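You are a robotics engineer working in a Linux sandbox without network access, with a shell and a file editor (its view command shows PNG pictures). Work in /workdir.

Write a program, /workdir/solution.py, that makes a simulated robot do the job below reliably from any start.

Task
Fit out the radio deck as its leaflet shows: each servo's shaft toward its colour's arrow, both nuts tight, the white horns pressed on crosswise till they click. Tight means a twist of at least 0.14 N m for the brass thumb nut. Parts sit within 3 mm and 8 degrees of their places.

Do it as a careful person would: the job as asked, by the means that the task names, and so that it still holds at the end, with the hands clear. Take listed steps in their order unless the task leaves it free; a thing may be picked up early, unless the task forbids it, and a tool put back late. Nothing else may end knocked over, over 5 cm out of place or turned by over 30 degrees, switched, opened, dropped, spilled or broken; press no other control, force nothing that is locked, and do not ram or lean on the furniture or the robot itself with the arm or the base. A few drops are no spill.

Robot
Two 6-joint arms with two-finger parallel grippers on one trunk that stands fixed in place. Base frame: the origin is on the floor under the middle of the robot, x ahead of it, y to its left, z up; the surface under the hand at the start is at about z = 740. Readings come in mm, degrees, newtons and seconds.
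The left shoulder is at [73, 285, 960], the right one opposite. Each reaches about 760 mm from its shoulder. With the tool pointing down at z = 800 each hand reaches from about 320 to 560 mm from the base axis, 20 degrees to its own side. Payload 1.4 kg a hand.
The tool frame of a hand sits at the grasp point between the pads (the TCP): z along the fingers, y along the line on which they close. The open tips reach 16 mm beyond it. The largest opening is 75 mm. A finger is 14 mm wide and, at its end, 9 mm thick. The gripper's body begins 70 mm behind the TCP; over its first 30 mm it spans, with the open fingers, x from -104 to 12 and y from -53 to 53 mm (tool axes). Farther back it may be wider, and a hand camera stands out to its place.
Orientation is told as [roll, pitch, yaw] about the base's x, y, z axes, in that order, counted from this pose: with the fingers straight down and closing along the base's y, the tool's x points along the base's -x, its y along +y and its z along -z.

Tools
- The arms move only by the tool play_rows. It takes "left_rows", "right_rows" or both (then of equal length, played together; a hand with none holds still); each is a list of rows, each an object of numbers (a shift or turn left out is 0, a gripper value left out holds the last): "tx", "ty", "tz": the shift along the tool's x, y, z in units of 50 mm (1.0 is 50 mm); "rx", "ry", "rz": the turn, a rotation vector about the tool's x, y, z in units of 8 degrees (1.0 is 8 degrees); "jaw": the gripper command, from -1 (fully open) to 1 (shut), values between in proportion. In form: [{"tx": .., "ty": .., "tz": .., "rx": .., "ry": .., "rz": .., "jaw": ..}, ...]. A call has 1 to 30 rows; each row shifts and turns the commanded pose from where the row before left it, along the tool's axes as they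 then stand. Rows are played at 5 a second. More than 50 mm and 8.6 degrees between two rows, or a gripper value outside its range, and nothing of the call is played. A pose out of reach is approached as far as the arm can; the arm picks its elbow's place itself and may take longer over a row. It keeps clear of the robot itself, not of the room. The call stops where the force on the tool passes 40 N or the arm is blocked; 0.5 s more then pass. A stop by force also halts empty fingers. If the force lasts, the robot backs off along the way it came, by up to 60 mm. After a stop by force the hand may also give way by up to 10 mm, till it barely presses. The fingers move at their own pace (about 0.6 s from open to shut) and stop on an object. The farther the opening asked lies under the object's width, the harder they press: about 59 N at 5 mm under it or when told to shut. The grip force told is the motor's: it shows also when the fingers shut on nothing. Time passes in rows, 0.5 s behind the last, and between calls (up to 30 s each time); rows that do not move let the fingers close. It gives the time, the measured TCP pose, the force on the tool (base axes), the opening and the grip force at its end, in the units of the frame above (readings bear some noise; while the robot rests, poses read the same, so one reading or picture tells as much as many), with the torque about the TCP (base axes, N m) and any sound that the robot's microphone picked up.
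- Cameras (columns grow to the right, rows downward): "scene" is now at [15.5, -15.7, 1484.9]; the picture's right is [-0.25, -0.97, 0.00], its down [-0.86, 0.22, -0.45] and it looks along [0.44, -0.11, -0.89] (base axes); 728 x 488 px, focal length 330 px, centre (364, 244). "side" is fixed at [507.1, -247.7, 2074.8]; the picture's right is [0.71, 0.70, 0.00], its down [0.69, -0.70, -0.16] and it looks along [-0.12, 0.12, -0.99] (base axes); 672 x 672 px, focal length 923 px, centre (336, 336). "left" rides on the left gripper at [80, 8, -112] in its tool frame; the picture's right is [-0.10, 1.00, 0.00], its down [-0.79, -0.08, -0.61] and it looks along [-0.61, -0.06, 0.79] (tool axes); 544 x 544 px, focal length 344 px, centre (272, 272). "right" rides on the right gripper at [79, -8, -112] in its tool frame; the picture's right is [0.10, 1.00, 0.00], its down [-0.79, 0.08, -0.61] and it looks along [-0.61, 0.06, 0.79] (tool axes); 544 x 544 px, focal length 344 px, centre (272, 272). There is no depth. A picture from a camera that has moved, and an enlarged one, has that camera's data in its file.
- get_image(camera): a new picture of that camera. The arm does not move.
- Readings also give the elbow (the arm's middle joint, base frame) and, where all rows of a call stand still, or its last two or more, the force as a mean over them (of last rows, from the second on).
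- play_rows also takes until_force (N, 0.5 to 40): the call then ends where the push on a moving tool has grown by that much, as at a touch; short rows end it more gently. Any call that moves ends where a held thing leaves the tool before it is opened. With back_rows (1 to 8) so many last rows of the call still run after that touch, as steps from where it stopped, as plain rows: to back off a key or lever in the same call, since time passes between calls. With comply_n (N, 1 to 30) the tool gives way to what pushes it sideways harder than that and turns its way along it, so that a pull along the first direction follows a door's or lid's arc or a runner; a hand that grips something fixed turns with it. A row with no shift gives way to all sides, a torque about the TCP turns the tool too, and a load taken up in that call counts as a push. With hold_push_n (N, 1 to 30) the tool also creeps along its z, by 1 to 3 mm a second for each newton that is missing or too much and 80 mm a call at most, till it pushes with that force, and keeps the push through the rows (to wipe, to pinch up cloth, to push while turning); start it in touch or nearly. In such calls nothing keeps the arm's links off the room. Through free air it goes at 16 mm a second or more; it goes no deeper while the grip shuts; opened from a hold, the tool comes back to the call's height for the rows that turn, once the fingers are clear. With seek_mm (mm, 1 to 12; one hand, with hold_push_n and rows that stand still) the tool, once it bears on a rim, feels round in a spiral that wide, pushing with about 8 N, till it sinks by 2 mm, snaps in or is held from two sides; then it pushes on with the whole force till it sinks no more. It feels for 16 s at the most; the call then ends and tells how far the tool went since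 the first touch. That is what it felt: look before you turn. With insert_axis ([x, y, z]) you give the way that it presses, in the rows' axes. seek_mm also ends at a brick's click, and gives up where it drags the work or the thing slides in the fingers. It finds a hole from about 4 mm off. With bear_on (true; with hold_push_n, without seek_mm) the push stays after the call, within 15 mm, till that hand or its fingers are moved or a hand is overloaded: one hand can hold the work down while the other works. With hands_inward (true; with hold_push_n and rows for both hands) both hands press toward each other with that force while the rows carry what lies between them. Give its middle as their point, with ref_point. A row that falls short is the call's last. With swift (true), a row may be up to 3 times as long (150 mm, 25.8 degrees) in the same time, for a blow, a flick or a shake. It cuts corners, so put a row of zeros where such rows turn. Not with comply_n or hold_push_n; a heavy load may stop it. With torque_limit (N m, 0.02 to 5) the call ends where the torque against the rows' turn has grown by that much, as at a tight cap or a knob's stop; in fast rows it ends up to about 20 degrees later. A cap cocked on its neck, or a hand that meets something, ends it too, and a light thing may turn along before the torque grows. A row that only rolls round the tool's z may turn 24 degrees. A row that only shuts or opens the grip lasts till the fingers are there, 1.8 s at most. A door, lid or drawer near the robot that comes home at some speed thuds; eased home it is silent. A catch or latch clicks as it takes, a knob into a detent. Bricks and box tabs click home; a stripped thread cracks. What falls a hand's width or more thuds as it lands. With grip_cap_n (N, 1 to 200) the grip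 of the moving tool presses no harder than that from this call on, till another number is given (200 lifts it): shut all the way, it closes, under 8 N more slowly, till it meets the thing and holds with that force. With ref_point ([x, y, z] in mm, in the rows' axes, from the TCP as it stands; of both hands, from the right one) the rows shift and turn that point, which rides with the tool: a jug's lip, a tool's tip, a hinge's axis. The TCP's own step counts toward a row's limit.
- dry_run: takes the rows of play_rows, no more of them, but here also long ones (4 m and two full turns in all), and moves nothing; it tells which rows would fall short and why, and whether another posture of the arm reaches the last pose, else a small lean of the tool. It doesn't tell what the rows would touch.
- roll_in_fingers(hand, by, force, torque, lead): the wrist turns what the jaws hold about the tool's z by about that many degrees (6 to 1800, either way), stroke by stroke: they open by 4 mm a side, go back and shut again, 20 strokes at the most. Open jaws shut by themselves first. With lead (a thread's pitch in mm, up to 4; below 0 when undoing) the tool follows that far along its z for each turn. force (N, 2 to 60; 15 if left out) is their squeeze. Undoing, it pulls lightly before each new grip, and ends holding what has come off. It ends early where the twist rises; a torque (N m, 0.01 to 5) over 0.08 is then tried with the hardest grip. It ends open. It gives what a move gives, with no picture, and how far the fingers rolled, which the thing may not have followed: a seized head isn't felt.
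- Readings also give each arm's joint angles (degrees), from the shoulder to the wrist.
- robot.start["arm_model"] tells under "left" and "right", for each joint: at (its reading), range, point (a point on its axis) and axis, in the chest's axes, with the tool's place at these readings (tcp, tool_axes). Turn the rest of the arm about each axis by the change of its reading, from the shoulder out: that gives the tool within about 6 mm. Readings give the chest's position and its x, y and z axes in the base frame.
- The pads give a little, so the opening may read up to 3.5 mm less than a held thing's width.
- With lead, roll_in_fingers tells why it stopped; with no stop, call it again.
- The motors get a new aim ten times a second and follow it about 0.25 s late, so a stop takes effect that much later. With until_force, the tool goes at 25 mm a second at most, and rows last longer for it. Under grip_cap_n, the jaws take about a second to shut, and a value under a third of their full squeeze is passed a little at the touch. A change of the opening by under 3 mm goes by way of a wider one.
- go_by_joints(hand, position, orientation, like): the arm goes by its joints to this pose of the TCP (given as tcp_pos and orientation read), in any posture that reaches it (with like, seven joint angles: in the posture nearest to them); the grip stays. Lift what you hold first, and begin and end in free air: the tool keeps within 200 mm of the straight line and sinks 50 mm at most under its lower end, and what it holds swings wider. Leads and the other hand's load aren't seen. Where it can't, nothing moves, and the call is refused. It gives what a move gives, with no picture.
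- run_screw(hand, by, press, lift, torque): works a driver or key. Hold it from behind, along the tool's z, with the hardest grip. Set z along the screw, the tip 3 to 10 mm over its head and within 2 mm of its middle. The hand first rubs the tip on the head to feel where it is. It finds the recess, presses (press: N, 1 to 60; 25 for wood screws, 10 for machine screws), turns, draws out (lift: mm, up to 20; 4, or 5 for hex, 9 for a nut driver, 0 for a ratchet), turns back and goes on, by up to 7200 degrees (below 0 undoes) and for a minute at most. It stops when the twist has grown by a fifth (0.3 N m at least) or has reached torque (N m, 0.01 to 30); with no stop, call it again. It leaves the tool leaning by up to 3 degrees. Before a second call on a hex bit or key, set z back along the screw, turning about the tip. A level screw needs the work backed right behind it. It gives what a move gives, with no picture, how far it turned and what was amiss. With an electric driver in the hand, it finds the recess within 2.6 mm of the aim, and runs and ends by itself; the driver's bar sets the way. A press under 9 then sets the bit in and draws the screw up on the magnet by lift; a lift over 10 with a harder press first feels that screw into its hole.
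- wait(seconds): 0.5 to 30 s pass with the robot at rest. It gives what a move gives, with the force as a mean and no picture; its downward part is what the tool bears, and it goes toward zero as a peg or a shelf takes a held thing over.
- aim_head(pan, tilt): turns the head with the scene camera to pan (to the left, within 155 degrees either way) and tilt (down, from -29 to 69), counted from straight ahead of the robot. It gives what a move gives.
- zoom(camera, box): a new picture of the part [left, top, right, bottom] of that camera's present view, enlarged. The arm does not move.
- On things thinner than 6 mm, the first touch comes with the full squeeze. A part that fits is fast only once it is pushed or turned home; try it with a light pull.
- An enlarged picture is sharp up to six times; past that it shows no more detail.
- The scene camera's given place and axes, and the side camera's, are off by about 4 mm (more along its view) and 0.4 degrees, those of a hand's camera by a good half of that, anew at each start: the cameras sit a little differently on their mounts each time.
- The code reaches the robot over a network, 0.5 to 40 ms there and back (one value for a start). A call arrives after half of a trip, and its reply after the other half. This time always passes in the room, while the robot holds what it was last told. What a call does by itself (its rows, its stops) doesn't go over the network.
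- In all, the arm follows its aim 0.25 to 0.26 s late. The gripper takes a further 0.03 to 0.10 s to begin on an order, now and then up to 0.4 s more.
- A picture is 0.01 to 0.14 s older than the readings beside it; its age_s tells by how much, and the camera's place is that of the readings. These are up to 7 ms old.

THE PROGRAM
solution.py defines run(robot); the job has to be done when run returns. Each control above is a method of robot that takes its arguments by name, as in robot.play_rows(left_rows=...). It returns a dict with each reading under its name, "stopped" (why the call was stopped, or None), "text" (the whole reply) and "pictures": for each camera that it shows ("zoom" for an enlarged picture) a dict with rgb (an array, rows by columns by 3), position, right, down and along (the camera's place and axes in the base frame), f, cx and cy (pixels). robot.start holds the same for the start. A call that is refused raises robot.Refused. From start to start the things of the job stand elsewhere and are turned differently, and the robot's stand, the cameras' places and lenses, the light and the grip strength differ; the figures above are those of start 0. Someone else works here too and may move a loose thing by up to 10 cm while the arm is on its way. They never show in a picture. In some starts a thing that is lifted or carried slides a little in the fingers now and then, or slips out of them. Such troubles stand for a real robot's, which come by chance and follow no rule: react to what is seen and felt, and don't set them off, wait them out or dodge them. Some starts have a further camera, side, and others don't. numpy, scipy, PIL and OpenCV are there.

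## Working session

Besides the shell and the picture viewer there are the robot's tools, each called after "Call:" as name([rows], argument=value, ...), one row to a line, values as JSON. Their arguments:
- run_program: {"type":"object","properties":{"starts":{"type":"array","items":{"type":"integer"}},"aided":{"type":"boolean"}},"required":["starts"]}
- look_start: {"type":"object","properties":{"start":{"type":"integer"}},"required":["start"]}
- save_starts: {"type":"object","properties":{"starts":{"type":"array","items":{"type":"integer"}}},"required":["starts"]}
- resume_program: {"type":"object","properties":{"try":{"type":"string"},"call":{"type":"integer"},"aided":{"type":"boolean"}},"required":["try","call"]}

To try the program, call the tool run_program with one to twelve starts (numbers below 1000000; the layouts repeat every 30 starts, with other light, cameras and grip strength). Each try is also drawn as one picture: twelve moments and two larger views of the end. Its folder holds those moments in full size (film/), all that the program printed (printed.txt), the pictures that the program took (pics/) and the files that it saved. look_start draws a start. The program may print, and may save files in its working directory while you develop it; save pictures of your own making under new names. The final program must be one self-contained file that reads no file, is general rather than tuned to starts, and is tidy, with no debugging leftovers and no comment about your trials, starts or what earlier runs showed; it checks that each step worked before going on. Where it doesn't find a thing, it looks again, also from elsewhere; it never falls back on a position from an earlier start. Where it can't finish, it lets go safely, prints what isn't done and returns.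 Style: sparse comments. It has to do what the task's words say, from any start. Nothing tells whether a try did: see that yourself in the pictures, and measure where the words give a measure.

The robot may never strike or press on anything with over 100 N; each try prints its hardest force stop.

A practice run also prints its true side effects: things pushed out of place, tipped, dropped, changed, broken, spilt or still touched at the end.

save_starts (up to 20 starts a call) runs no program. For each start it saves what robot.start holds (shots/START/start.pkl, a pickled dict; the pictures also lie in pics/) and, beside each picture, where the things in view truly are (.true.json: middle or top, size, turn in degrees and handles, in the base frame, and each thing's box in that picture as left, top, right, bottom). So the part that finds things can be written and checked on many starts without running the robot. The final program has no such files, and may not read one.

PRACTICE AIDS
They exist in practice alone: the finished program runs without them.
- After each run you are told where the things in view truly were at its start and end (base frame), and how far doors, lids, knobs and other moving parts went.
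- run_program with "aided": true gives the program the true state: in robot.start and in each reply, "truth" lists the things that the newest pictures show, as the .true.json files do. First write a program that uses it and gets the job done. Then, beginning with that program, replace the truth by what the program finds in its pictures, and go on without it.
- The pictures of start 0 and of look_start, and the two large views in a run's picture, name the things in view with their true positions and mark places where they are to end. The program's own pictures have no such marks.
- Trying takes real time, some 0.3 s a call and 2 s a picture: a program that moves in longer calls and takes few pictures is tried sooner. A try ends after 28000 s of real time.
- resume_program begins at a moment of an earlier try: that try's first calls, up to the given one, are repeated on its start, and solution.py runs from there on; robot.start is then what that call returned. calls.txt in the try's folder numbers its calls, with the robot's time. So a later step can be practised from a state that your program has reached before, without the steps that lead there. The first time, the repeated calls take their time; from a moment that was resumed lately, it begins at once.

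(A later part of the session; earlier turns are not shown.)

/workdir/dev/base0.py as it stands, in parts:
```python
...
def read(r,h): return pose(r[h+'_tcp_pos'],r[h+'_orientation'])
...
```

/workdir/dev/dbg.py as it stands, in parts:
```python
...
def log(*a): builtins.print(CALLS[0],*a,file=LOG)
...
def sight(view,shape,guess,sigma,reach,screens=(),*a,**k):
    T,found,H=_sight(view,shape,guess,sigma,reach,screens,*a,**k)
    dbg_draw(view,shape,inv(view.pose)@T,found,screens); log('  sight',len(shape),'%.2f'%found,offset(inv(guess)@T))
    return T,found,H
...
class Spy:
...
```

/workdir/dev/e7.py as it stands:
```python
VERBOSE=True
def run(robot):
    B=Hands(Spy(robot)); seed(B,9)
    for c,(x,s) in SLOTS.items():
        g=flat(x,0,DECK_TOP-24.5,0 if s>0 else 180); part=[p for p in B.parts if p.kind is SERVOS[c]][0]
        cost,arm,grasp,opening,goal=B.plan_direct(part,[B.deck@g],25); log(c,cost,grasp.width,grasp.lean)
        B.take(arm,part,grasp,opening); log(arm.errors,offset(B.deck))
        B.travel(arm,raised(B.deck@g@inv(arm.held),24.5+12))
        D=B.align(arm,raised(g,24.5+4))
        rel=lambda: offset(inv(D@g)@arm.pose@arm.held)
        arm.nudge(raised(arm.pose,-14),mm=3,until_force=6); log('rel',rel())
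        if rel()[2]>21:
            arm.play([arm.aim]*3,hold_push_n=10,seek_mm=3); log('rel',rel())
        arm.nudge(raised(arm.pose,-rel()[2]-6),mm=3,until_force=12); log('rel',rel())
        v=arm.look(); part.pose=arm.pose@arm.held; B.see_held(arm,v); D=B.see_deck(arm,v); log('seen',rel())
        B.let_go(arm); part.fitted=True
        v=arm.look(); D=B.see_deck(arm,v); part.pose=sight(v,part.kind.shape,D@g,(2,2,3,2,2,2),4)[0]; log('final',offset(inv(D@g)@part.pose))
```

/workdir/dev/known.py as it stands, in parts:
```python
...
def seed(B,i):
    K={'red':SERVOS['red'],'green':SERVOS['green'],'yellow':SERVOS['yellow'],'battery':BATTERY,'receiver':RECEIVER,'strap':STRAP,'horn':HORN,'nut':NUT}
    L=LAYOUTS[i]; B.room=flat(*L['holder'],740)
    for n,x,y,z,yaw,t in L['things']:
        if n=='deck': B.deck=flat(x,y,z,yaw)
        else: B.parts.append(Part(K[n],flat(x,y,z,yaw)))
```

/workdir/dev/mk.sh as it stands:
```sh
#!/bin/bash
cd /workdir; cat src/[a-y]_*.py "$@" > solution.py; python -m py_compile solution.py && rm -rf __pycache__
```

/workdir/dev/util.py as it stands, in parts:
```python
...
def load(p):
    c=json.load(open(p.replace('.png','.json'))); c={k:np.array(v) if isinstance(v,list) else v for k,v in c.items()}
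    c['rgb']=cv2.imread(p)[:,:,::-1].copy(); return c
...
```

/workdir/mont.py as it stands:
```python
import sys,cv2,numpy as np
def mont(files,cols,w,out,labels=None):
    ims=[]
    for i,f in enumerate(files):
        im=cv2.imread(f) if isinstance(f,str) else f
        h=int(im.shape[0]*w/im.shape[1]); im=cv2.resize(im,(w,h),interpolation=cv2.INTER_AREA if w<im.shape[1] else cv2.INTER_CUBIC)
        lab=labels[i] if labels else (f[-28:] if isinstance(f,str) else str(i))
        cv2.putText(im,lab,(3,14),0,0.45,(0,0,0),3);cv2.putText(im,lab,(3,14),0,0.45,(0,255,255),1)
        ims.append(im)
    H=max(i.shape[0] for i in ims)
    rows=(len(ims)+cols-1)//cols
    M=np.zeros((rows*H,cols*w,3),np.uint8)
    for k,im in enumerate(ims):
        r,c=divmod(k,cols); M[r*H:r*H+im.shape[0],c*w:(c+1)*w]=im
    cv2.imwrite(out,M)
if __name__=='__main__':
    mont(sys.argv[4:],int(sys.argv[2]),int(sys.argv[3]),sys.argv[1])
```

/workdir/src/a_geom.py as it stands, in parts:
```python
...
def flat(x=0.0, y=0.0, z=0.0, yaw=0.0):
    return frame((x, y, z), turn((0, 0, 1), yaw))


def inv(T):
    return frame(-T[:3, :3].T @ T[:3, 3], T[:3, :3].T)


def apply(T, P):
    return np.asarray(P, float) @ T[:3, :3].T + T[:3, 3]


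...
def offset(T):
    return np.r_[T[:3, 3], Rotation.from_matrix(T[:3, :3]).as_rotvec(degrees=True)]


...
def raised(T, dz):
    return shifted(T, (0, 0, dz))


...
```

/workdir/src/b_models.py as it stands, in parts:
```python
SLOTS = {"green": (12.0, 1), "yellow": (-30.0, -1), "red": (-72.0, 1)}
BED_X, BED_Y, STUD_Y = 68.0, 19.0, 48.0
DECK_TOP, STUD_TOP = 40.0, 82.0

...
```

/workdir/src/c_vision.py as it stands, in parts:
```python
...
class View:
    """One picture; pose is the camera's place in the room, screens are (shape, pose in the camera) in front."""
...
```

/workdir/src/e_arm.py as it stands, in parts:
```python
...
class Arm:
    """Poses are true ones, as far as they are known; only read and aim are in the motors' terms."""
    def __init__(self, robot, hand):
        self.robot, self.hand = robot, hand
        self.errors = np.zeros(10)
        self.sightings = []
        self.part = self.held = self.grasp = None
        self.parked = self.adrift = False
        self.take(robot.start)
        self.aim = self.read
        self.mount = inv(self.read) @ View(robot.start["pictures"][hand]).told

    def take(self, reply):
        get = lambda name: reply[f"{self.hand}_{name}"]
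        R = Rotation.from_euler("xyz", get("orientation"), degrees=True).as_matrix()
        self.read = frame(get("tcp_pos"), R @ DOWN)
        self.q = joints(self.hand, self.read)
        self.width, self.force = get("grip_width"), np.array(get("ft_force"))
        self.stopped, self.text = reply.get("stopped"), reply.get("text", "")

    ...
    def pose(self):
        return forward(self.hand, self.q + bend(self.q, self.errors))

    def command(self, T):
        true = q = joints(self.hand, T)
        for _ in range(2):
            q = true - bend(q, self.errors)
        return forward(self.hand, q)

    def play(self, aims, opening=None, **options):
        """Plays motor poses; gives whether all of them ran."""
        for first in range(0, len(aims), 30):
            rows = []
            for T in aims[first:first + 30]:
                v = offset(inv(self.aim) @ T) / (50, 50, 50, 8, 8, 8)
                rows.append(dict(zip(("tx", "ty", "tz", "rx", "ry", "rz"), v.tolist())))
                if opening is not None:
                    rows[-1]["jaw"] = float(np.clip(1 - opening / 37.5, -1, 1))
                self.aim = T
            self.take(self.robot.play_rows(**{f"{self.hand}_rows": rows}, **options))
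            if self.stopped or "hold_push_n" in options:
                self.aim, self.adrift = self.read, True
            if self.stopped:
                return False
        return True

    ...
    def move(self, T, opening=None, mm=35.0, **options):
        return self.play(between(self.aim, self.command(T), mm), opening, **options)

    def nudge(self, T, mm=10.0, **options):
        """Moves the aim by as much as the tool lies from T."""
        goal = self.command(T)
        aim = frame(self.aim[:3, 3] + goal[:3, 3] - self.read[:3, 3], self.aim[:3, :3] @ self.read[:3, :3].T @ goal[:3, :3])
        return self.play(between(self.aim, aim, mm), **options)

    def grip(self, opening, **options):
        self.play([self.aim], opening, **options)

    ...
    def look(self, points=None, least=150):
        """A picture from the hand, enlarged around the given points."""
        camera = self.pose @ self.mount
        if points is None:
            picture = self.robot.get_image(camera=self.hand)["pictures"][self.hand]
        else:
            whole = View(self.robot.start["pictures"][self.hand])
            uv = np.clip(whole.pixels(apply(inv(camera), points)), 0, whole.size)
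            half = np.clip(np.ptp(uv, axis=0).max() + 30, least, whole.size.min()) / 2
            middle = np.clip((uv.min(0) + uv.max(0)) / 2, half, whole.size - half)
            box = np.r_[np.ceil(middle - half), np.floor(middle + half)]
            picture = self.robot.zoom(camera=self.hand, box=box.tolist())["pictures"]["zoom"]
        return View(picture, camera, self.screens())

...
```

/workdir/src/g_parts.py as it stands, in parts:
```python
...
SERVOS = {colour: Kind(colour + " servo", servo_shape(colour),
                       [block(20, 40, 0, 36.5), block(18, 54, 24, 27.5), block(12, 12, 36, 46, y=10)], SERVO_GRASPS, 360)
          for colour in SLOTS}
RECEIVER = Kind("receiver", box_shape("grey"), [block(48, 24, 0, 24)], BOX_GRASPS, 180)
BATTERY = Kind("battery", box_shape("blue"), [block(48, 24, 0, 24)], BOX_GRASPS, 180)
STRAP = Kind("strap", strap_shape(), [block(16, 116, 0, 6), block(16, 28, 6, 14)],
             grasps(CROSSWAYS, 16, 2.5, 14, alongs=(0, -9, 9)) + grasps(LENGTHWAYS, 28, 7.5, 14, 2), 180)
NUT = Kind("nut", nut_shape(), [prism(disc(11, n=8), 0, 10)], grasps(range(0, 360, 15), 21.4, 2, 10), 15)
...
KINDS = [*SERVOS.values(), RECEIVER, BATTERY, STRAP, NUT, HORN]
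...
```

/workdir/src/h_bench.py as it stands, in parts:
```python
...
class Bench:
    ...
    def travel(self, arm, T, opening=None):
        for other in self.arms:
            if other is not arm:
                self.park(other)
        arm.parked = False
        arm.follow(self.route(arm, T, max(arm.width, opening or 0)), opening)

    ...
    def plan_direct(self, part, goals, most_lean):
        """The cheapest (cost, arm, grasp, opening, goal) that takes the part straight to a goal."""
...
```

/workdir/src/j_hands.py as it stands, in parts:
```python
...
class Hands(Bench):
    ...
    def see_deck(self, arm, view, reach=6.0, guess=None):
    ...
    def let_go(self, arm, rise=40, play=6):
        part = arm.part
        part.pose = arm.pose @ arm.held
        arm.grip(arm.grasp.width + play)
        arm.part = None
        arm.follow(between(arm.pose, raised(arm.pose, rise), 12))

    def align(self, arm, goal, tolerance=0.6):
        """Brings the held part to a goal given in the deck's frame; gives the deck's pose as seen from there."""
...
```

Call:
run_program(starts=[9])

```text
start 9: the program ran to its end; ended at 107 s after 95 calls; force stops 0; side effects: none; picture: runs/011_start9/film.png
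truly, at the start (base frame, mm): plywood deck middle [278.0, -178.0, 781.0], turned 80.0 degrees; red servo middle [417.0, -194.0, 763.0], turned -99.0 degrees; yellow servo middle [410.0, -103.0, 763.0], turned 7.0 degrees; green servo middle [406.0, -43.0, 763.0], turned 105.0 degrees; blue radio battery middle [496.0, -390.0, 752.0], turned -53.0 degrees; grey receiver middle [347.0, -350.0, 752.0], turned 5.0 degrees; black clamp strap middle [445.0, -310.0, 747.0], turned -87.0 degrees; white servo horn middle [419.0, -275.0, 745.0], turned 25.0 degrees; white servo horn middle [412.0, -374.0, 745.0], turned -20.0 degrees; white servo horn middle [497.0, -234.0, 757.0], turned 11.0 degrees; brass thumb nut middle [410.0, -421.0, 745.0], turned -117.0 degrees; brass thumb nut middle [281.0, -402.0, 745.0], turned -43.0 degrees; red nose cone middle [300.0, 190.0, 871.0], turned -90.0 degrees; broken black propeller middle [300.0, 200.0, 843.0], turned -90.0 degrees; horn holder middle [490.0, -150.0, 748.0], turned -90.0 degrees; orange propeller middle [465.0, 180.0, 771.0], turned -90.0 degrees
truly, at the end (base frame, mm): plywood deck middle [278.0, -178.0, 781.0], turned 80.0 degrees; red servo middle [266.0, -250.0, 781.0], turned 80.0 degrees; yellow servo middle [272.0, -208.0, 781.0], turned -100.0 degrees; green servo middle [280.0, -167.0, 781.0], turned 80.0 degrees; blue radio battery middle [496.0, -390.0, 752.0], turned -53.0 degrees; grey receiver middle [347.0, -350.0, 752.0], turned 5.0 degrees; black clamp strap middle [445.0, -310.0, 747.0], turned -87.0 degrees; white servo horn middle [419.0, -275.0, 745.0], turned 25.0 degrees; white servo horn middle [412.0, -374.0, 745.0], turned -20.0 degrees; white servo horn middle [497.0, -234.0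, 757.0], turned 11.0 degrees; brass thumb nut middle [410.0, -421.0, 745.0], turned -117.0 degrees; brass thumb nut middle [281.0, -402.0, 745.0], turned -43.0 degrees; horn holder middle [490.0, -150.0, 748.0], turned -90.0 degrees; red nose cone middle [300.0, 190.0, 871.0], turned -90.0 degrees; broken black propeller middle [300.0, 200.0, 843.0], turned -90.0 degrees; radio deck leaflet middle [634.0, -220.0, 873.0], turned -90.0 degrees
```

```bash
cd /workdir && cut -c1-330 runs/011_start9/log.txt | sed "s/play_rows //; s/'right_rows'/R/" | grep -v "^[0-9]*     {R: [0-9]*} .*[0-9]$" ; ls runs/011_start9/dbg
```

```text
0 green 0.2968123989072157 20 0
1     {'left_rows': 20} [225.8, 415.5, 1028.7] [0.0, -0.1, 35.2] F [0.5, 0.3, -0.4] T [0.01, -0.02, 0.04] w 75.0 0.0
4   sight 24 0.94 [-3.2 -0.6  4.1  0.5  0.7  2. ]
6   sight 24 0.96 [ 0.5  1.5  1.3  0.8 -0.1  0.6]
8   sight 24 0.91 [-0.8  0.9 -1.2  0.6  0.2 -0.5]
10   sight 24 0.97 [-1.4  1.6 -0.6  0.4  0.1 -0. ]
12   sight 24 0.98 [-0.5  1.7 -0.   0.6 -0.   0.3]
14   sight 12 0.89 [ 3.5 -4.8 -4.3 -0.4 -0.8  0.4]
20 grip 18.5 [0.5 0.  0.9 0.2 0.2 0.2]
22   sight 12 0.92 [-0.   0.2  1.9 -0.3  0.2  0.1]
22 held [-0.   0.2  1.9 -0.3  0.2  0.1]
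22 [-0.  -0.1  0.8 -2.   0.   1.9  0.3  0.   0.6  0.2] [ 281.7 -176.2  740.     0.     0.    80.1]
24   sight 12 0.91 [ 0.1 -0.2 -0.3 -0.  -0.1  0.1]
24   sight 24 0.96 [-0.3  0.6  0.   0.1 -0.1 -0.1]
24 miss [ 1.8 -3.2 11.2 -0.9 -0.8  0.5]
29   sight 12 0.89 [-0.1  0.   0.1 -0.   0.2 -0. ]
29   sight 24 0.96 [-0.2  0.8  0.2  0.   0.  -0. ]
29 miss [-0.4 -0.1 -0.4  0.1  0.2 -0.1]
30     {R: 5, 'until_force': 6} [281.4, -166.2, 816.7] [-0.4, 1.4, -8.2] F [0.7, 0.3, -0.9] T [-0.01, 0.01, 0.03] w 18.5 57.8
30 rel [ 1.  -0.4 15.4  0.1  0.1 -0.1]
31     {R: 8, 'until_force': 12} [281.6, -166.3, 800.4] [-0.5, 1.5, -8.2] F [-1.8, 0.0, 7.0] T [-0.02, -0.12, -0.02] w 18.5 58.2
31 rel [ 0.7 -0.4 -0.8  0.2  0.2 -0.1]
32   sight 12 0.88 [ 0.3 -0.6 -0.1 -0.9 -0.5  0. ]
32   sight 24 0.96 [ 0.1  1.2 -0.1  0.1  0.   0.1]
32 seen [ 0.7 -1.4 -0.5 -0.8 -0.4 -0.1]
35   sight 24 0.97 [ 0.3  1.9  0.4  0.2 -0.   0.1]
35   sight 12 0.89 [-0.9 -0.3 -0.7 -0.6  1.1 -0.7]
35 final [-0.9 -0.3 -0.7 -0.6  1.1 -0.7]
35 yellow 0.23628684578063738 20 0
37   sight 12 0.73 [ 3.8  4.6 -4.5  0.2 -0.1  1. ]
43 grip 18.3 [-0.3 -0.   0.1 -0.   0.2 -0.2]
45   sight 12 0.77 [-0.4 -0.1  1.6  0.1  0.6 -0.2]
45 held [-0.4 -0.1  1.6  0.1  0.6 -0.2]
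45 [-0.  -0.1  0.8 -2.   0.   1.9  0.3  0.   0.6  0.2] [ 281.7 -176.2  740.     0.     0.    80.1]
47   sight 12 0.73 [ 0.1  0.  -0.   0.1 -0.1  0.1]
47   sight 24 0.95 [-1.   0.3 -0.2  0.1  0.1 -0.2]
47 miss [-2.3  0.9 11.2  0.4  0.3  0.5]
53   sight 12 0.75 [-0.  -0.   0.3  0.2  0.1  0. ]
53   sight 24 0.95 [-0.9  1.9  0.4  0.3  0.2  0. ]
53 miss [ 0.6  0.6 -0.5  0.1  0.1 -0.2]
59   sight 12 0.77 [ 0.   0.1 -0.3 -0.1 -0.1  0. ]
59   sight 24 0.95 [-0.2  1.5  0.3  0.1  0.1  0.1]
59 miss [ 1.1 -0.7 -0.4 -0.3 -0.2 -0.1]
65   sight 12 0.75 [ 1.3 -0.2  0.5  0.1 -1.9 -0.6]
65   sight 24 0.95 [-0.8  1.1  0.1  0.2  0.  -0.1]
65 miss [ 0.5  0.3  1.   0.3 -1.9 -0.2]
66     {R: 5, 'until_force': 6} [274.2, -207.8, 818.4] [-1.2, 1.2, -7.8] F [0.6, -0.3, 0.3] T [-0.04, 0.02, -0.01] w 18.3 57.8
66 rel [ 0.5  0.9 17.5  0.4 -2.1 -0.5]
67     {R: 8, 'until_force': 12} [274.3, -207.6, 800.1] [-1.2, 1.2, -7.8] F [1.1, -0.3, 7.1] T [0.04, 0.12, 0.0] w 18.3 57.4
67 rel [ 0.3  0.9 -0.6  0.4 -2.1 -0.5]
68   sight 12 0.79 [ 0.3  1.6 -1.4  0.9 -0.8 -0.3]
68   sight 24 0.95 [-0.5  1.1 -0.3  0.   0.1  0.1]
68 seen [ 1.1  2.4 -1.6  1.1 -2.8 -0.9]
71   sight 24 0.96 [-0.7  1.6  0.3  0.3  0.2  0.1]
71   sight 12 0.80 [-1.  -0.1 -0.8 -0.3  1.6  0.3]
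71 final [-1.  -0.1 -0.8 -0.3  1.6  0.3]
71 red 2.1164028629335974 40 -5
73   sight 12 0.86 [-0.8  3.2 -4.5 -0.7 -0.5  0.2]
78 grip 38.7 [0.  0.3 0.7 0.2 0.  0.1]
80   sight 12 0.86 [-0.6  0.1  0.8 -0.  -0.2 -0.7]
80 held [-0.6  0.1  0.8 -0.  -0.2 -0.7]
80 [-0.  -0.1  0.8 -2.   0.   1.9  0.3  0.   0.6  0.2] [ 281.7 -176.2  740.     0.     0.    80.1]
83   sight 12 0.88 [ 0.3  0.2 -0.1  0.3 -0.4  0.3]
83   sight 24 1.00 [ 0.3  0.8  0.8  0.1 -0.3  0.1]
83 miss [ 1.7 -0.6  9.2  0.2 -0.6 -0.4]
89   sight 12 0.85 [-0.2 -0.1  0.2 -0.   0.1 -0.1]
89   sight 24 0.98 [-0.3  1.2  0.9  0.3 -0.   0.2]
89 miss [ 0.4 -0.1 -1.1 -0.4  0.  -0.1]
90     {R: 5, 'until_force': 6} [268.8, -246.2, 820.0] [0.7, 6.0, 82.5] F [0.1, -0.7, 0.5] T [0.0, 0.01, 0.0] w 38.7 57.8
90 rel [ 0.8 -0.8 15.6 -0.5 -0.1 -0.2]
91     {R: 8, 'until_force': 12} [268.8, -246.6, 803.5] [0.8, 6.0, 82.5] F [-2.6, 0.0, 7.6] T [0.1, -0.12, -0.01] w 38.7 58.2
91 rel [ 0.2 -0.7 -0.7 -0.4 -0.1 -0.2]
92   sight 12 0.82 [ 0.8 -0.1 -0.2 -0.2 -1.1 -0.3]
92   sight 24 0.89 [-0.7  0.8  0.9  0.2 -0.2 -0. ]
92 seen [ 1.5 -0.7 -0.8 -0.5 -1.  -0.3]
95   sight 24 1.00 [-0.8  1.4  0.6  0.5  0.2  0. ]
95   sight 12 0.84 [-0.2 -0.2 -0.9 -0.5  0.3  0.1]
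95 final [-0.2 -0.2 -0.9 -0.5  0.3  0.1]
003.jpg
004.jpg
006.jpg
008.jpg
010.jpg
012.jpg
014.jpg
022.jpg
024.jpg
029.jpg
032.jpg
035.jpg
037.jpg
045.jpg
047.jpg
053.jpg
059.jpg
065.jpg
068.jpg
071.jpg
073.jpg
080.jpg
083.jpg
089.jpg
092.jpg
095.jpg
```

```bash
cd /workdir
python mont.py tmp/m.png 3 500 runs/011_start9/dbg/{037,045,065,068,089,095}.jpg
```

```text
(no output)
```

View /workdir/tmp/m.png

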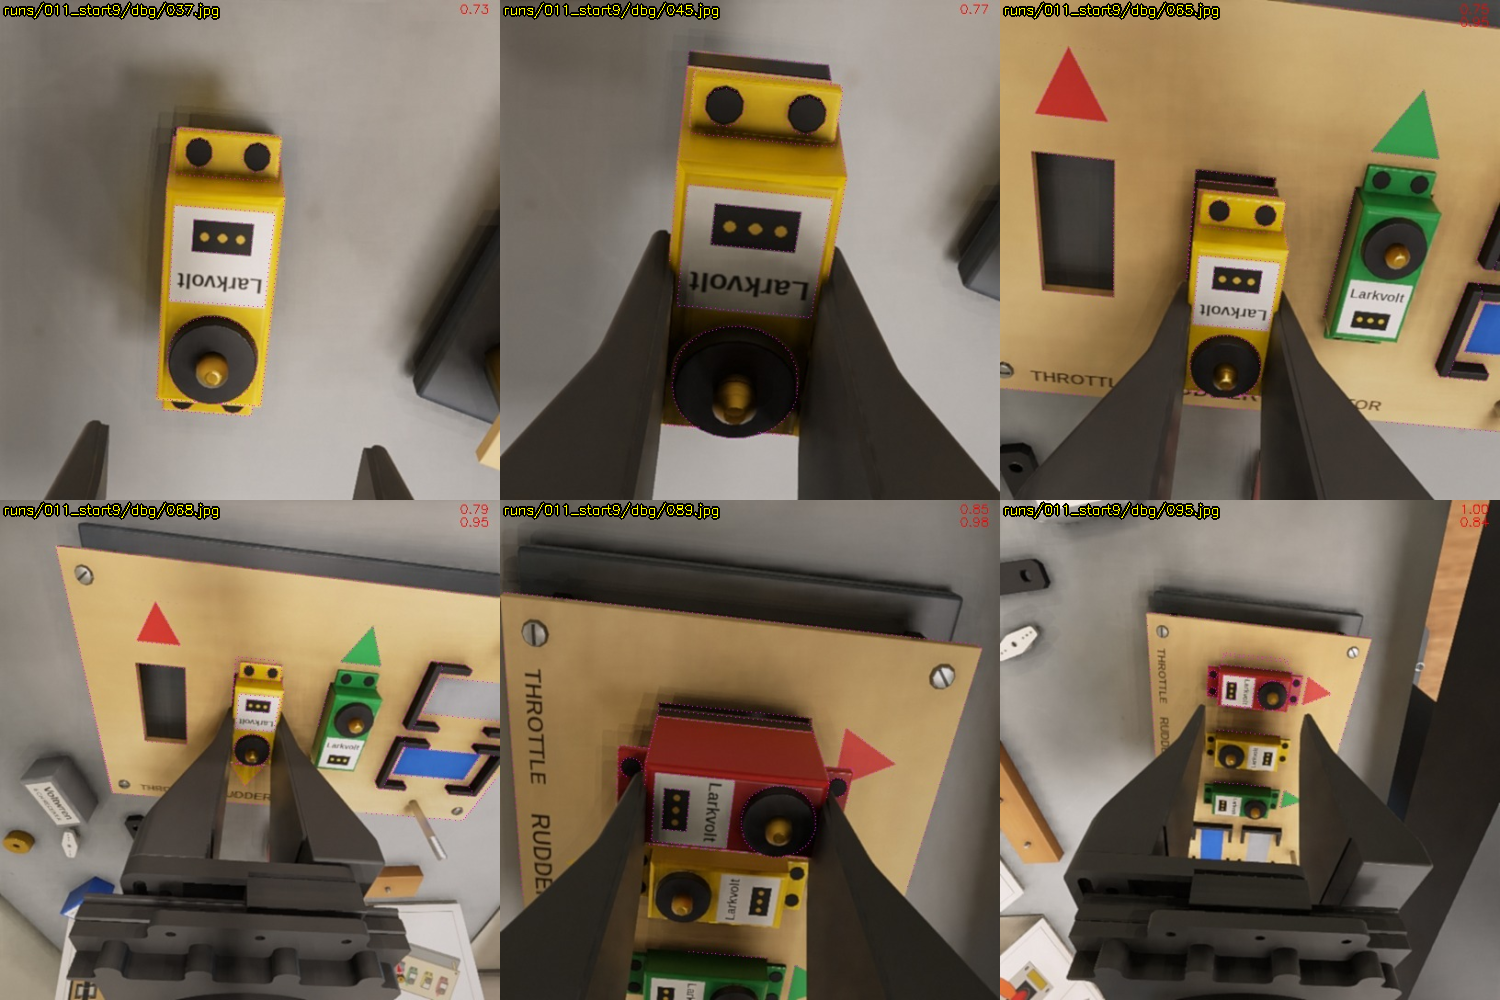

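```bash
cd /workdir && python - <<'E'
s=open('/workdir/src/e_arm.py').read()
s=s.replace('''        self.mount = inv(self.read) @ View(robot.start["pictures"][hand]).told''','''        self.camera = View(robot.start["pictures"][hand])
        self.mount = inv(self.read) @ self.camera.told''').replace('''            whole = View(self.robot.start["pictures"][self.hand])
''','''            whole = self.camera
''')
open('/workdir/src/e_arm.py','w').write(s)
s=open('/workdir/src/b_models.py').read()
s=s.replace("DECK_TOP, STUD_TOP = 40.0, 82.0","DECK_TOP, STUD_TOP = 42.0, 82.0")
open('/workdir/src/b_models.py','w').write(s)
E
cat >> dev/dbg.py <<'E'
def _known(B):
    k={'robot':B.robot}; k.update({'kind%d'%i:x for i,x in enumerate(KINDS)})
    k.update({'cls'+n:c for n,c in globals().items() if isinstance(c,type) and c.__module__==Arm.__module__}); return k
def save(B,extra=None):
    ids={id(v):k for k,v in _known(B).items()}
    class P(pickle.Pickler):
        def persistent_id(s,o): return ids.get(id(o))
    P(open('state_%d.pkl'%CALLS[0],'wb')).dump((B,CALLS[0],extra)); log('=== saved')
def restore(robot,path):
    class F: pass
    f=F(); f.robot=Spy(robot); k=_known(f)
    class U(pickle.Unpickler):
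        def persistent_load(s,i): return k[i]
    B,CALLS[0],extra=U(open(path,'rb')).load(); return B
E
cat > dev/e7.py <<'E'
def fetch(B,kind,g,ml=25):
    goals=[B.deck@g@flat(yaw=a) for a in range(0,360,kind.period)]
    d,part=min([(B.plan_direct(p,goals,ml),p) for p in B.parts if p.kind is kind and not p.fitted],key=lambda a:a[0][0])
    cost,arm,grasp,opening,goal=d; log('====',kind.name,cost,grasp.width,grasp.lean); g=inv(B.deck)@goal
    B.take(arm,part,grasp,opening); return arm,part,g
def run(robot):
    global VERBOSE
    B=Hands(Spy(robot)); seed(B,9)
    J=[(SERVOS[c],flat(x,0,18,0 if s>0 else 180),24) for c,(x,s) in SLOTS.items()]+[(RECEIVER,flat(BED_X,BED_Y,DECK_TOP),6),(BATTERY,flat(BED_X,-BED_Y,DECK_TOP),6),(STRAP,flat(BED_X,0,DECK_TOP+24),16)]
    for kind,g,depth in J:
        arm,part,g=fetch(B,kind,g)
        B.travel(arm,raised(B.deck@g@inv(arm.held),depth+7))
        D=B.align(arm,raised(g,depth+3),0.8)
        rel=lambda: offset(inv(D@g)@arm.pose@arm.held)
        arm.nudge(raised(arm.pose,-rel()[2]-6),mm=3,until_force=10); log('rel',rel())
        if rel()[2]>3:
            arm.play([arm.aim]*3,hold_push_n=10,seek_mm=3); log('rel',rel())
            arm.nudge(raised(arm.pose,-rel()[2]-6),mm=3,until_force=12); log('rel',rel())
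        B.let_go(arm); part.fitted=True
        v=arm.look(); D=B.see_deck(arm,v); part.pose=sight(v,part.kind.shape,D@g,(2,2,3,2,2,2),4)[0]; log('final',offset(inv(D@g)@part.pose))
        save(B)
    arm,part,g=fetch(B,NUT,flat(BED_X,STUD_Y,DECK_TOP+30),0)
    B.travel(arm,raised(B.deck@g@inv(arm.held),10+7))
    D=B.align(arm,raised(g,10+3),0.8); B.D,B.g=D,g
    save(B)
    VERBOSE=True
    arm.nudge(raised(arm.pose,-10),mm=2,until_force=6); log('rel',rel()); arm.look(apply(D@g,NUT.corners))
    for i in range(3):
        r=B.robot.roll_in_fingers(hand='right',by=720,force=15,torque=0.2,lead=1.0); arm.take(r); log('rel',rel()); arm.look(apply(D@g,NUT.corners))
E
dev/mk.sh dev/dbg.py dev/known.py dev/e7.py
cat > dev/lg.sh <<'E'
#!/bin/bash
sed "s/play_rows //; s/'right_rows'/R/; s/'left_rows'/L/; s/the force on the tool changed by as much as was asked; the commanded pose now lies on the row's line, as far along as the tool got/FORCE/" /workdir/runs/$1/log.txt | cut -c1-${2:-420}
E
chmod +x dev/lg.sh
```

```text
(no output)
```

Call:
run_program(starts=[9])

```text
start 9: the program ran to its end; ended at 298 s after 186 calls; force stops 0; side effects: none; picture: runs/012_start9/film.png
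truly, at the start (base frame, mm): plywood deck middle [278.0, -178.0, 781.0], turned 80.0 degrees; red servo middle [417.0, -194.0, 763.0], turned -99.0 degrees; yellow servo middle [410.0, -103.0, 763.0], turned 7.0 degrees; green servo middle [406.0, -43.0, 763.0], turned 105.0 degrees; blue radio battery middle [496.0, -390.0, 752.0], turned -53.0 degrees; grey receiver middle [347.0, -350.0, 752.0], turned 5.0 degrees; black clamp strap middle [445.0, -310.0, 747.0], turned -87.0 degrees; white servo horn middle [419.0, -275.0, 745.0], turned 25.0 degrees; white servo horn middle [412.0, -374.0, 745.0], turned -20.0 degrees; white servo horn middle [497.0, -234.0, 757.0], turned 11.0 degrees; brass thumb nut middle [410.0, -421.0, 745.0], turned -117.0 degrees; brass thumb nut middle [281.0, -402.0, 745.0], turned -43.0 degrees; red nose cone middle [300.0, 190.0, 871.0], turned -90.0 degrees; broken black propeller middle [300.0, 200.0, 843.0], turned -90.0 degrees; horn holder middle [490.0, -150.0, 748.0], turned -90.0 degrees; orange propeller middle [465.0, 180.0, 771.0], turned -90.0 degrees
truly, at the end (base frame, mm): plywood deck middle [278.0, -178.0, 781.0], turned 80.0 degrees; red servo middle [266.0, -249.0, 781.0], turned 80.0 degrees; yellow servo middle [265.0, -215.0, 794.0], turned 137.0 degrees; green servo middle [281.0, -167.0, 781.0], turned 79.0 degrees; blue radio battery middle [309.0, -114.0, 796.0], turned -100.0 degrees; grey receiver middle [272.0, -108.0, 796.0], turned -100.0 degrees; black clamp strap middle [291.0, -111.0, 815.0], turned -100.0 degrees; white servo horn middle [419.0, -275.0, 745.0], turned 25.0 degrees; white servo horn middle [412.0, -374.0, 745.0], turned -20.0 degrees; white servo horn middle [497.0, -234.0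, 757.0], turned 11.0 degrees; brass thumb nut middle [243.0, -103.0, 824.0], turned -173.0 degrees; brass thumb nut middle [281.0, -402.0, 745.0], turned -43.0 degrees; horn holder middle [490.0, -150.0, 748.0], turned -90.0 degrees; red nose cone middle [300.0, 190.0, 871.0], turned -90.0 degrees; broken black propeller middle [300.0, 200.0, 843.0], turned -90.0 degrees; orange propeller middle [465.0, 180.0, 771.0], turned -90.0 degrees
```

```bash
cd /workdir && dev/lg.sh 012_start9 700 | grep -v "sight 24" | tail -75
```

```text
88   sight 12 0.87 [-0.2 -0.1  0.1 -0.   0.2 -0.1]
88 miss [ 0.1 -0.7 -0.5 -0.4  0.2 -0.3]
89     {R: 11, 'until_force': 10} [268.3, -246.6, 811.0] [1.2, 5.8, 82.2] F [-0.5, 0.8, -0.1] T [-0.02, 0.03, 0.03] w 38.7 58.3 stopped in row 11 (right hand): FORCE
89 rel [-0.1 -1.   5.9 -0.3  0.1 -0.3]
90     {R: 3, 'hold_push_n': 10, 'seek_mm': 3} [267.6, -245.9, 808.3] [0.7, 5.8, 82.5] F [-0.7, 1.5, 10.6] T [0.29, 0.07, 0.0] w 38.7 57.2 the right tool went since the first touch: [-0.8, 0.5, -2.0]
90 rel [ 0.5 -0.6  3.3 -0.8  0.1  0. ]
91     {R: 4, 'until_force': 12} [268.1, -246.1, 807.1] [0.9, 5.7, 82.6] F [-2.8, 0.1, 19.3] T [0.65, 0.12, 0.05] w 38.7 58.2
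91 rel [ 0.4 -0.9  2.1 -0.6 -0.   0.1]
94   sight 12 0.84 [-0.2 -0.2 -1.  -0.6  0.5 -0.1]
94 final [-0.2 -0.2 -1.  -0.6  0.5 -0.1]
94 === saved
94 ==== receiver 0.8815350654900862 48 0
96   sight 2 0.98 [ 2.5  0.9 -2.3  0.2  0.   0.1]
101 grip 46.7 [-0.2 -0.6 -0.   0.2 -0.3  0. ]
103   sight 2 0.92 [-0.3 -0.6 -0.1 -0.2  1.   0.2]
103 held [-0.3 -0.6 -0.1 -0.2  1.   0.2]
105   sight 2 1.00 [ 0.2 -0.3  0.5  0.1 -0.7 -0.2]
105 miss [ 0.1  2.2  7.7  0.3 -0.4 -0.4]
111   sight 2 1.00 [-0.  -0.   0.1 -0.   0.1  0.1]
111 miss [-0.  -0.8 -1.2 -0.2  0.2  0.2]
112     {R: 5, 'until_force': 10} [273.2, -108.2, 812.3] [-0.5, 0.9, -7.9] F [-0.7, 0.0, 4.2] T [-0.12, -0.07, -0.03] w 46.7 57.9
112 rel [-1.   0.9  0.  -0.   0.4  0.2]
115   sight 2 0.97 [-0.4  0.7  0.5  1.3  0.6  0.1]
115 final [-0.4  0.7  0.5  1.3  0.6  0.1]
115 === saved
115 ==== battery 2.4458881978832 48 15
117   sight 2 0.96 [ 1.3  2.  -3.5 -0.8 -0.7  0. ]
122 grip 46.9 [-0.3 -0.1 -0.2  0.   0.  -0.1]
124   sight 2 0.82 [-0.4  1.7 -1.1  1.   1.2  1.3]
124 held [-0.4  1.7 -1.1  1.   1.2  1.3]
126   sight 2 0.98 [ 0.3 -0.6  0.4  0.  -0.8 -0.8]
126 miss [-0.7  2.4  8.5  0.5 -0.5 -0.8]
132   sight 2 0.96 [ 0.4 -2.   1.2 -1.3 -0.8 -0.9]
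132 miss [ 0.4 -3.4  0.4 -1.5 -0.9 -0.5]
136   sight 2 0.97 [-0.4  2.  -1.1  1.3  0.8  0.9]
136 miss [-1.4  2.  -1.7  1.2  1.   0.8]
142   sight 2 0.96 [-0.1 -0.1  0.  -0.   0.2  0.3]
142 miss [ 0.4  1.1  0.3 -0.1  0.1  0.1]
143     {R: 6, 'until_force': 10} [307.5, -114.3, 813.0] [-1.3, -12.8, -8.3] F [-1.4, -0.1, 4.5] T [0.06, -0.03, -0.05] w 46.9 58.2
143 rel [-0.4  0.7 -0.2 -0.4  0.2  0.2]
146   sight 2 0.97 [-0.4 -1.1  1.7 -0.2  0.6  0.3]
146 final [-0.4 -1.1  1.7 -0.2  0.6  0.3]
146 === saved
146 ==== strap 2.074300882757558 16 5
148   sight 4 0.68 [-0.   2.4 -3.2 -0.8 -0.   0.1]
153 grip 15.2 [ 0.6  0.8  0.7  0.1  0.3 -0.2]
155   sight 4 0.90 [-0.1  0.8 -0.3  1.2  0.8 -0.2]
155 held [-0.1  0.8 -0.3  1.2  0.8 -0.2]
157   sight 4 0.90 [ 0.1 -0.1  0.3 -0.3 -0.2  0. ]
157 miss [-1.1 -0.7  9.5  0.2 -0.1 -0. ]
159   sight 4 0.84 [ 0.1  0.   0.1  0.  -0.7  0. ]
159 miss [ 0.2  0.2 -0.2  0.2 -0.7  0.1]
160     {R: 9, 'until_force': 10} [290.5, -112.3, 827.8] [-1.0, -3.3, -7.8] F [-0.7, 0.5, 1.8] T [-0.04, 0.06, 0.0] w 15.2 58.3
160 rel [ 0.7  1.1 -0.2  0.  -0.7  0. ]
163   sight 4 0.93 [ 0.3  0.7  0.1 -0.4  0.3  0.1]
163 final [ 0.3  0.7  0.1 -0.4  0.3  0.1]
163 === saved
163 ==== nut 0.41481898993140714 21.4 0
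165   sight 2 0.84 [-1.4  1.3 -1.8 -0.5 -1.1  1.3]
170 grip 20.4 [-0.5  0.   0.   0.1 -0.   0.1]
172   sight 2 0.90 [-0.1  0.1 -0.9  0.2  0.3 -0.3]
172 held [-0.1  0.1 -0.9  0.2  0.3 -0.3]
174   sight 2 0.96 [ 1.  -1.1  2.4  0.4 -0.8 -0. ]
174 miss [ 1.6  1.   8.2  0.8 -0.6  0. ]
178   sight 2 0.94 [ 0.2 -0.1  0.1 -0.3 -0.8 -0.1]
178 miss [ 0.  -0.7 -0.4  0.1 -1.  -0.1]
178 === saved
179     {R: 6, 'until_force': 6} [243.7, -103.5, 843.0] [0.3, 1.3, -7.5] F [-0.1, 0.3, -0.1] T [-0.03, 0.0, -0.03] w 20.4 57.7 stopped in row 6 (right hand): FORCE
179 rel [ 0.5 -1.1 11.  -0.2 -1.1  0.1]
181     roll_in_fingers {'hand': 'right', 'by': 720, 'force': 15, 'torque': 0.2, 'lead': 1.0} [245.3, -104.8, 849.3] [-2.0, 1.4, -80.8] F [0.8, 0.6, 0.6] T [0.0, 0.0, 0.02] w 0.0 26.5 fingers rolled: 51.0 strokes: 2 stopped: the grip shut on nothing
181 rel [ -1.2   2.1  18.5  -2.1  -2.3 -73.2]
183     roll_in_fingers {'hand': 'right', 'by': 720, 'force': 15, 'torque': 0.2, 'lead': 1.0} [245.3, -104.8, 849.3] [-2.0, 1.4, -80.8] F [0.1, 0.2, -0.3] T [0.02, 0.01, 0.02] w 0.0 27.2 fingers rolled: 0.0 strokes: 0 stopped: the jaws are shut, and hold nothing
183 rel [ -1.2   2.1  18.5  -2.1  -2.3 -73.2]
185     roll_in_fingers {'hand': 'right', 'by': 720, 'force': 15, 'torque': 0.2, 'lead': 1.0} [245.3, -104.8, 849.3] [-2.0, 1.4, -80.8] F [0.3, -0.5, -0.1] T [0.04, 0.0, -0.02] w 0.0 27.3 fingers rolled: 0.0 strokes: 0 stopped: the jaws are shut, and hold nothing
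185 rel [ -1.2   2.1  18.5  -2.1  -2.3 -73.2]
```

```bash
cd /workdir && dev/lg.sh 012_start9 | sed -n '8,48p'; ls runs/012_start9/dbg | tr '\n' ' '
```

```text
20 grip 18.7 [-1.2  0.3  0.4 -0.  -0.   0.2]
22   sight 12 0.92 [-0.   1.1  1.7 -0.1  0.2 -0. ]
22 held [-0.   1.1  1.7 -0.1  0.2 -0. ]
24   sight 12 0.91 [ 0.1 -0.2 -0.2 -0.1 -0.2  0.1]
24   sight 24 0.96 [-0.   0.4 -0.3  0.1 -0.  -0.1]
24 miss [ 2.7 -2.6  8.  -1.  -0.8  0.5]
30   sight 12 0.90 [-0.1  0.   0.1  0.   0.1 -0. ]
30   sight 24 0.96 [ 0.2  0.6  0.2  0.1  0.  -0.1]
30 miss [-0.3 -0.8 -1.3 -0.   0.1 -0.3]
32   sight 12 0.90 [ 0.  0.  0.  0. -0.  0.]
32   sight 24 0.96 [ 0.7  1.4  0.3  0.2 -0.1  0. ]
32 miss [-0.4 -0.6 -0.4 -0.2  0.  -0.2]
33     {R: 11, 'until_force': 10} [282.3, -167.3, 800.9] [-0.3, 0.8, -8.4] F [-1.1, 0.2, 3.5] T [-0.04, -0.1, -0.04] w 18.7 57.7
33 rel [-0.2 -1.8 -1.3 -0.4 -0.1 -0.3]
36   sight 24 0.97 [0.3 1.1 0.2 0.2 0.  0.1]
36   sight 12 0.88 [-0.8 -1.2 -1.3 -0.9  0.8 -0.7]
36 final [-0.8 -1.2 -1.3 -0.9  0.8 -0.7]
36 === saved
36 ==== yellow servo 0.2362127085272619 20 0
38   sight 12 0.81 [ 3.8  3.7 -1.2 -0.9 -0.1  0.9]
44 grip 18.7 [-0.5 -0.1  0.3  0.1  0.1  0. ]
46   sight 12 0.69 [-0.3 -0.2  0.7  0.7  0.6 -0.1]
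46 held [-0.3 -0.2  0.7  0.7  0.6 -0.1]
48   sight 12 0.70 [ 1.9 -0.2  0.4 -0.  -3.  -0.8]
48   sight 24 0.98 [ 0.2  0.7 -0.3  0.2  0.1  0.1]
48 miss [ 0.4  2.1  7.8  0.6 -2.8 -0.6]
54   sight 12 0.72 [ 0.6 -0.1  0.1  0.  -0.9 -0.4]
54   sight 24 0.97 [ 0.4  1.4 -0.2  0.2  0.1  0.1]
54 miss [ 0.8  0.6 -0.3 -0.  -0.9 -0.1]
57   sight 12 0.64 [ 1.7 -2.   1.9 -1.4 -2.   0.2]
57   sight 24 0.97 [-0.4  0.5 -0.2  0.2 -0.  -0.1]
57 miss [ 0.8 -2.8  2.4 -1.4 -2.2  0.1]
63   sight 12 0.56 [ 0.5  1.5 -0.2  1.9 -0.8 -0.8]
63   sight 24 0.95 [ 0.3  1.  -0.4  0.2  0.1  0.1]
63 miss [ 0.9  2.3  0.1  2.  -0.7 -0.8]
64     {R: 12, 'until_force': 10} [274.1, -209.4, 827.8] [4.8, 0.4, -7.0] F [-0.1, -0.1, 0.2] T [0.02, 0.03, 0.0] w 18.7 58.1 stopped in row 5 (right hand): FORCE
64 rel [ 2.   0.9 27.6  1.6 -0.8 -0.9]
65     {R: 3, 'hold_push_n': 10, 'seek_mm': 3} [274.0, -208.2, 825.8] [5.6, 1.5, -7.1] F [0.7, -0.8, 10.2] T [0.12, 0.1, 0.05] w 18.7 57.6 the right tool went since the first touch: [0.0, 0.8, -0.5]
65 rel [ 0.4 -0.2 25.6  0.4 -0.  -1. ]
66     {R: 11, 'until_force': 12} [272.9, -208.4, 827.3] [6.1, 2.3, -7.2] F [0.5, -0.1, 0.0] T [0.04, 0.05, 0.01] w 18.7 58.5 stopped in row 6 (right hand): FORCE
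66 rel [ 0.4 -1.8 27.  -0.4  0.4 -1.1]
003.jpg 004.jpg 006.jpg 008.jpg 010.jpg 012.jpg 014.jpg 022.jpg 024.jpg 030.jpg 032.jpg 036.jpg 038.jpg 046.jpg 048.jpg 054.jpg 057.jpg 063.jpg 069.jpg 071.jpg 079.jpg 082.jpg 088.jpg 094.jpg 096.jpg 103.jpg 105.jpg 111.jpg 115.jpg 117.jpg 124.jpg 126.jpg 132.jpg 136.jpg 142.jpg 146.jpg 148.jpg 155.jpg 157.jpg 159.jpg 163.jpg 165.jpg 172.jpg 174.jpg 178.jpg 180.jpg 182.jpg 184.jpg 186.jpg 
```

```bash
cd /workdir
ls runs/012_start9/pics | head -5; python mont.py tmp/m.png 3 530 runs/012_start9/dbg/{048,057,063,132,178,182}.jpg
cat > dev/e8.py <<'E'
def run(robot):
    global VERBOSE
    B=restore(robot,'/workdir/runs/012_start9/state_178.pkl'); arm=B.arms[0]; D,g=B.D,B.g; part=arm.part
    VERBOSE=True
    rel=lambda: offset(inv(D@g)@arm.pose@arm.held)
    T=D@g@inv(arm.held)
    for z in (8,5,3): arm.move(raised(T,z),mm=1.5); log('rel',rel())
    z=4.0
    def at(a,z): return D@g@flat(z=z,yaw=a)@inv(arm.held)
    a0=0
    for i in range(9):
        for a1,a2 in ((a0,0),(0,-70)) if i else ((0,-70),):
            arm.play([arm.command(at(a,z)) for a in np.linspace(a1,a2,int(abs(a2-a1)/7)+1)[1:]],torque_limit=0.25); log('rel',rel())
        arm.grip(30); a0=105
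        arm.play([arm.command(at(a,z)) for a in np.linspace(-70,a0,26)[1:]])
        v=arm.look(apply(D@g,NUT.corners)); P=sight(v,NUT.shape,D@g@flat(z=z+1),(1.5,1.5,3,2,2,1),3)[0]; e=offset(inv(D@g)@P); log('nut',e,'rel',rel())
        z=max(z-0.4,1.5)
        arm.grip(0,grip_cap_n=20)
E
dev/mk.sh dev/dbg.py dev/e8.py
```

```text
000_left.json
000_left.png
000_right.json
000_right.png
000_scene.json
```

Call:
resume_program(try="012_start9", call=178)

```text
start 9: the program ran to its end; ended at 357 s after 56 calls; force stops 0; side effects: none; picture: runs/013_start9/film.png
truly, at the start (base frame, mm): plywood deck middle [278.0, -178.0, 781.0], turned 80.0 degrees; red servo middle [417.0, -194.0, 763.0], turned -99.0 degrees; yellow servo middle [410.0, -103.0, 763.0], turned 7.0 degrees; green servo middle [406.0, -43.0, 763.0], turned 105.0 degrees; blue radio battery middle [496.0, -390.0, 752.0], turned -53.0 degrees; grey receiver middle [347.0, -350.0, 752.0], turned 5.0 degrees; black clamp strap middle [445.0, -310.0, 747.0], turned -87.0 degrees; white servo horn middle [419.0, -275.0, 745.0], turned 25.0 degrees; white servo horn middle [412.0, -374.0, 745.0], turned -20.0 degrees; white servo horn middle [497.0, -234.0, 757.0], turned 11.0 degrees; brass thumb nut middle [410.0, -421.0, 745.0], turned -117.0 degrees; brass thumb nut middle [281.0, -402.0, 745.0], turned -43.0 degrees; red nose cone middle [300.0, 190.0, 871.0], turned -90.0 degrees; broken black propeller middle [300.0, 200.0, 843.0], turned -90.0 degrees; horn holder middle [490.0, -150.0, 748.0], turned -90.0 degrees; orange propeller middle [465.0, 180.0, 771.0], turned -90.0 degrees
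truly, at the end (base frame, mm): plywood deck middle [278.0, -178.0, 781.0], turned 80.0 degrees; red servo middle [265.0, -249.0, 781.0], turned 80.0 degrees; yellow servo middle [267.0, -214.0, 794.0], turned 144.0 degrees; green servo middle [281.0, -167.0, 781.0], turned 79.0 degrees; blue radio battery middle [496.0, -390.0, 752.0], turned -53.0 degrees; grey receiver middle [271.0, -108.0, 796.0], turned -100.0 degrees; black clamp strap middle [445.0, -310.0, 747.0], turned -87.0 degrees; white servo horn middle [419.0, -275.0, 745.0], turned 25.0 degrees; white servo horn middle [412.0, -374.0, 745.0], turned -20.0 degrees; white servo horn middle [497.0, -234.0, 757.0], turned 11.0 degrees; brass thumb nut middle [410.0, -421.0, 745.0], turned -117.0 degrees; brass thumb nut middle [281.0, -402.0, 745.0], turned -43.0 degrees; horn holder middle [490.0, -150.0, 748.0], turned -90.0 degrees; red nose cone middle [300.0, 190.0, 871.0], turned -90.0 degrees; broken black propeller middle [300.0, 200.0, 843.0], turned -90.0 degrees; orange propeller middle [465.0, 180.0, 771.0], turned -90.0 degrees
```

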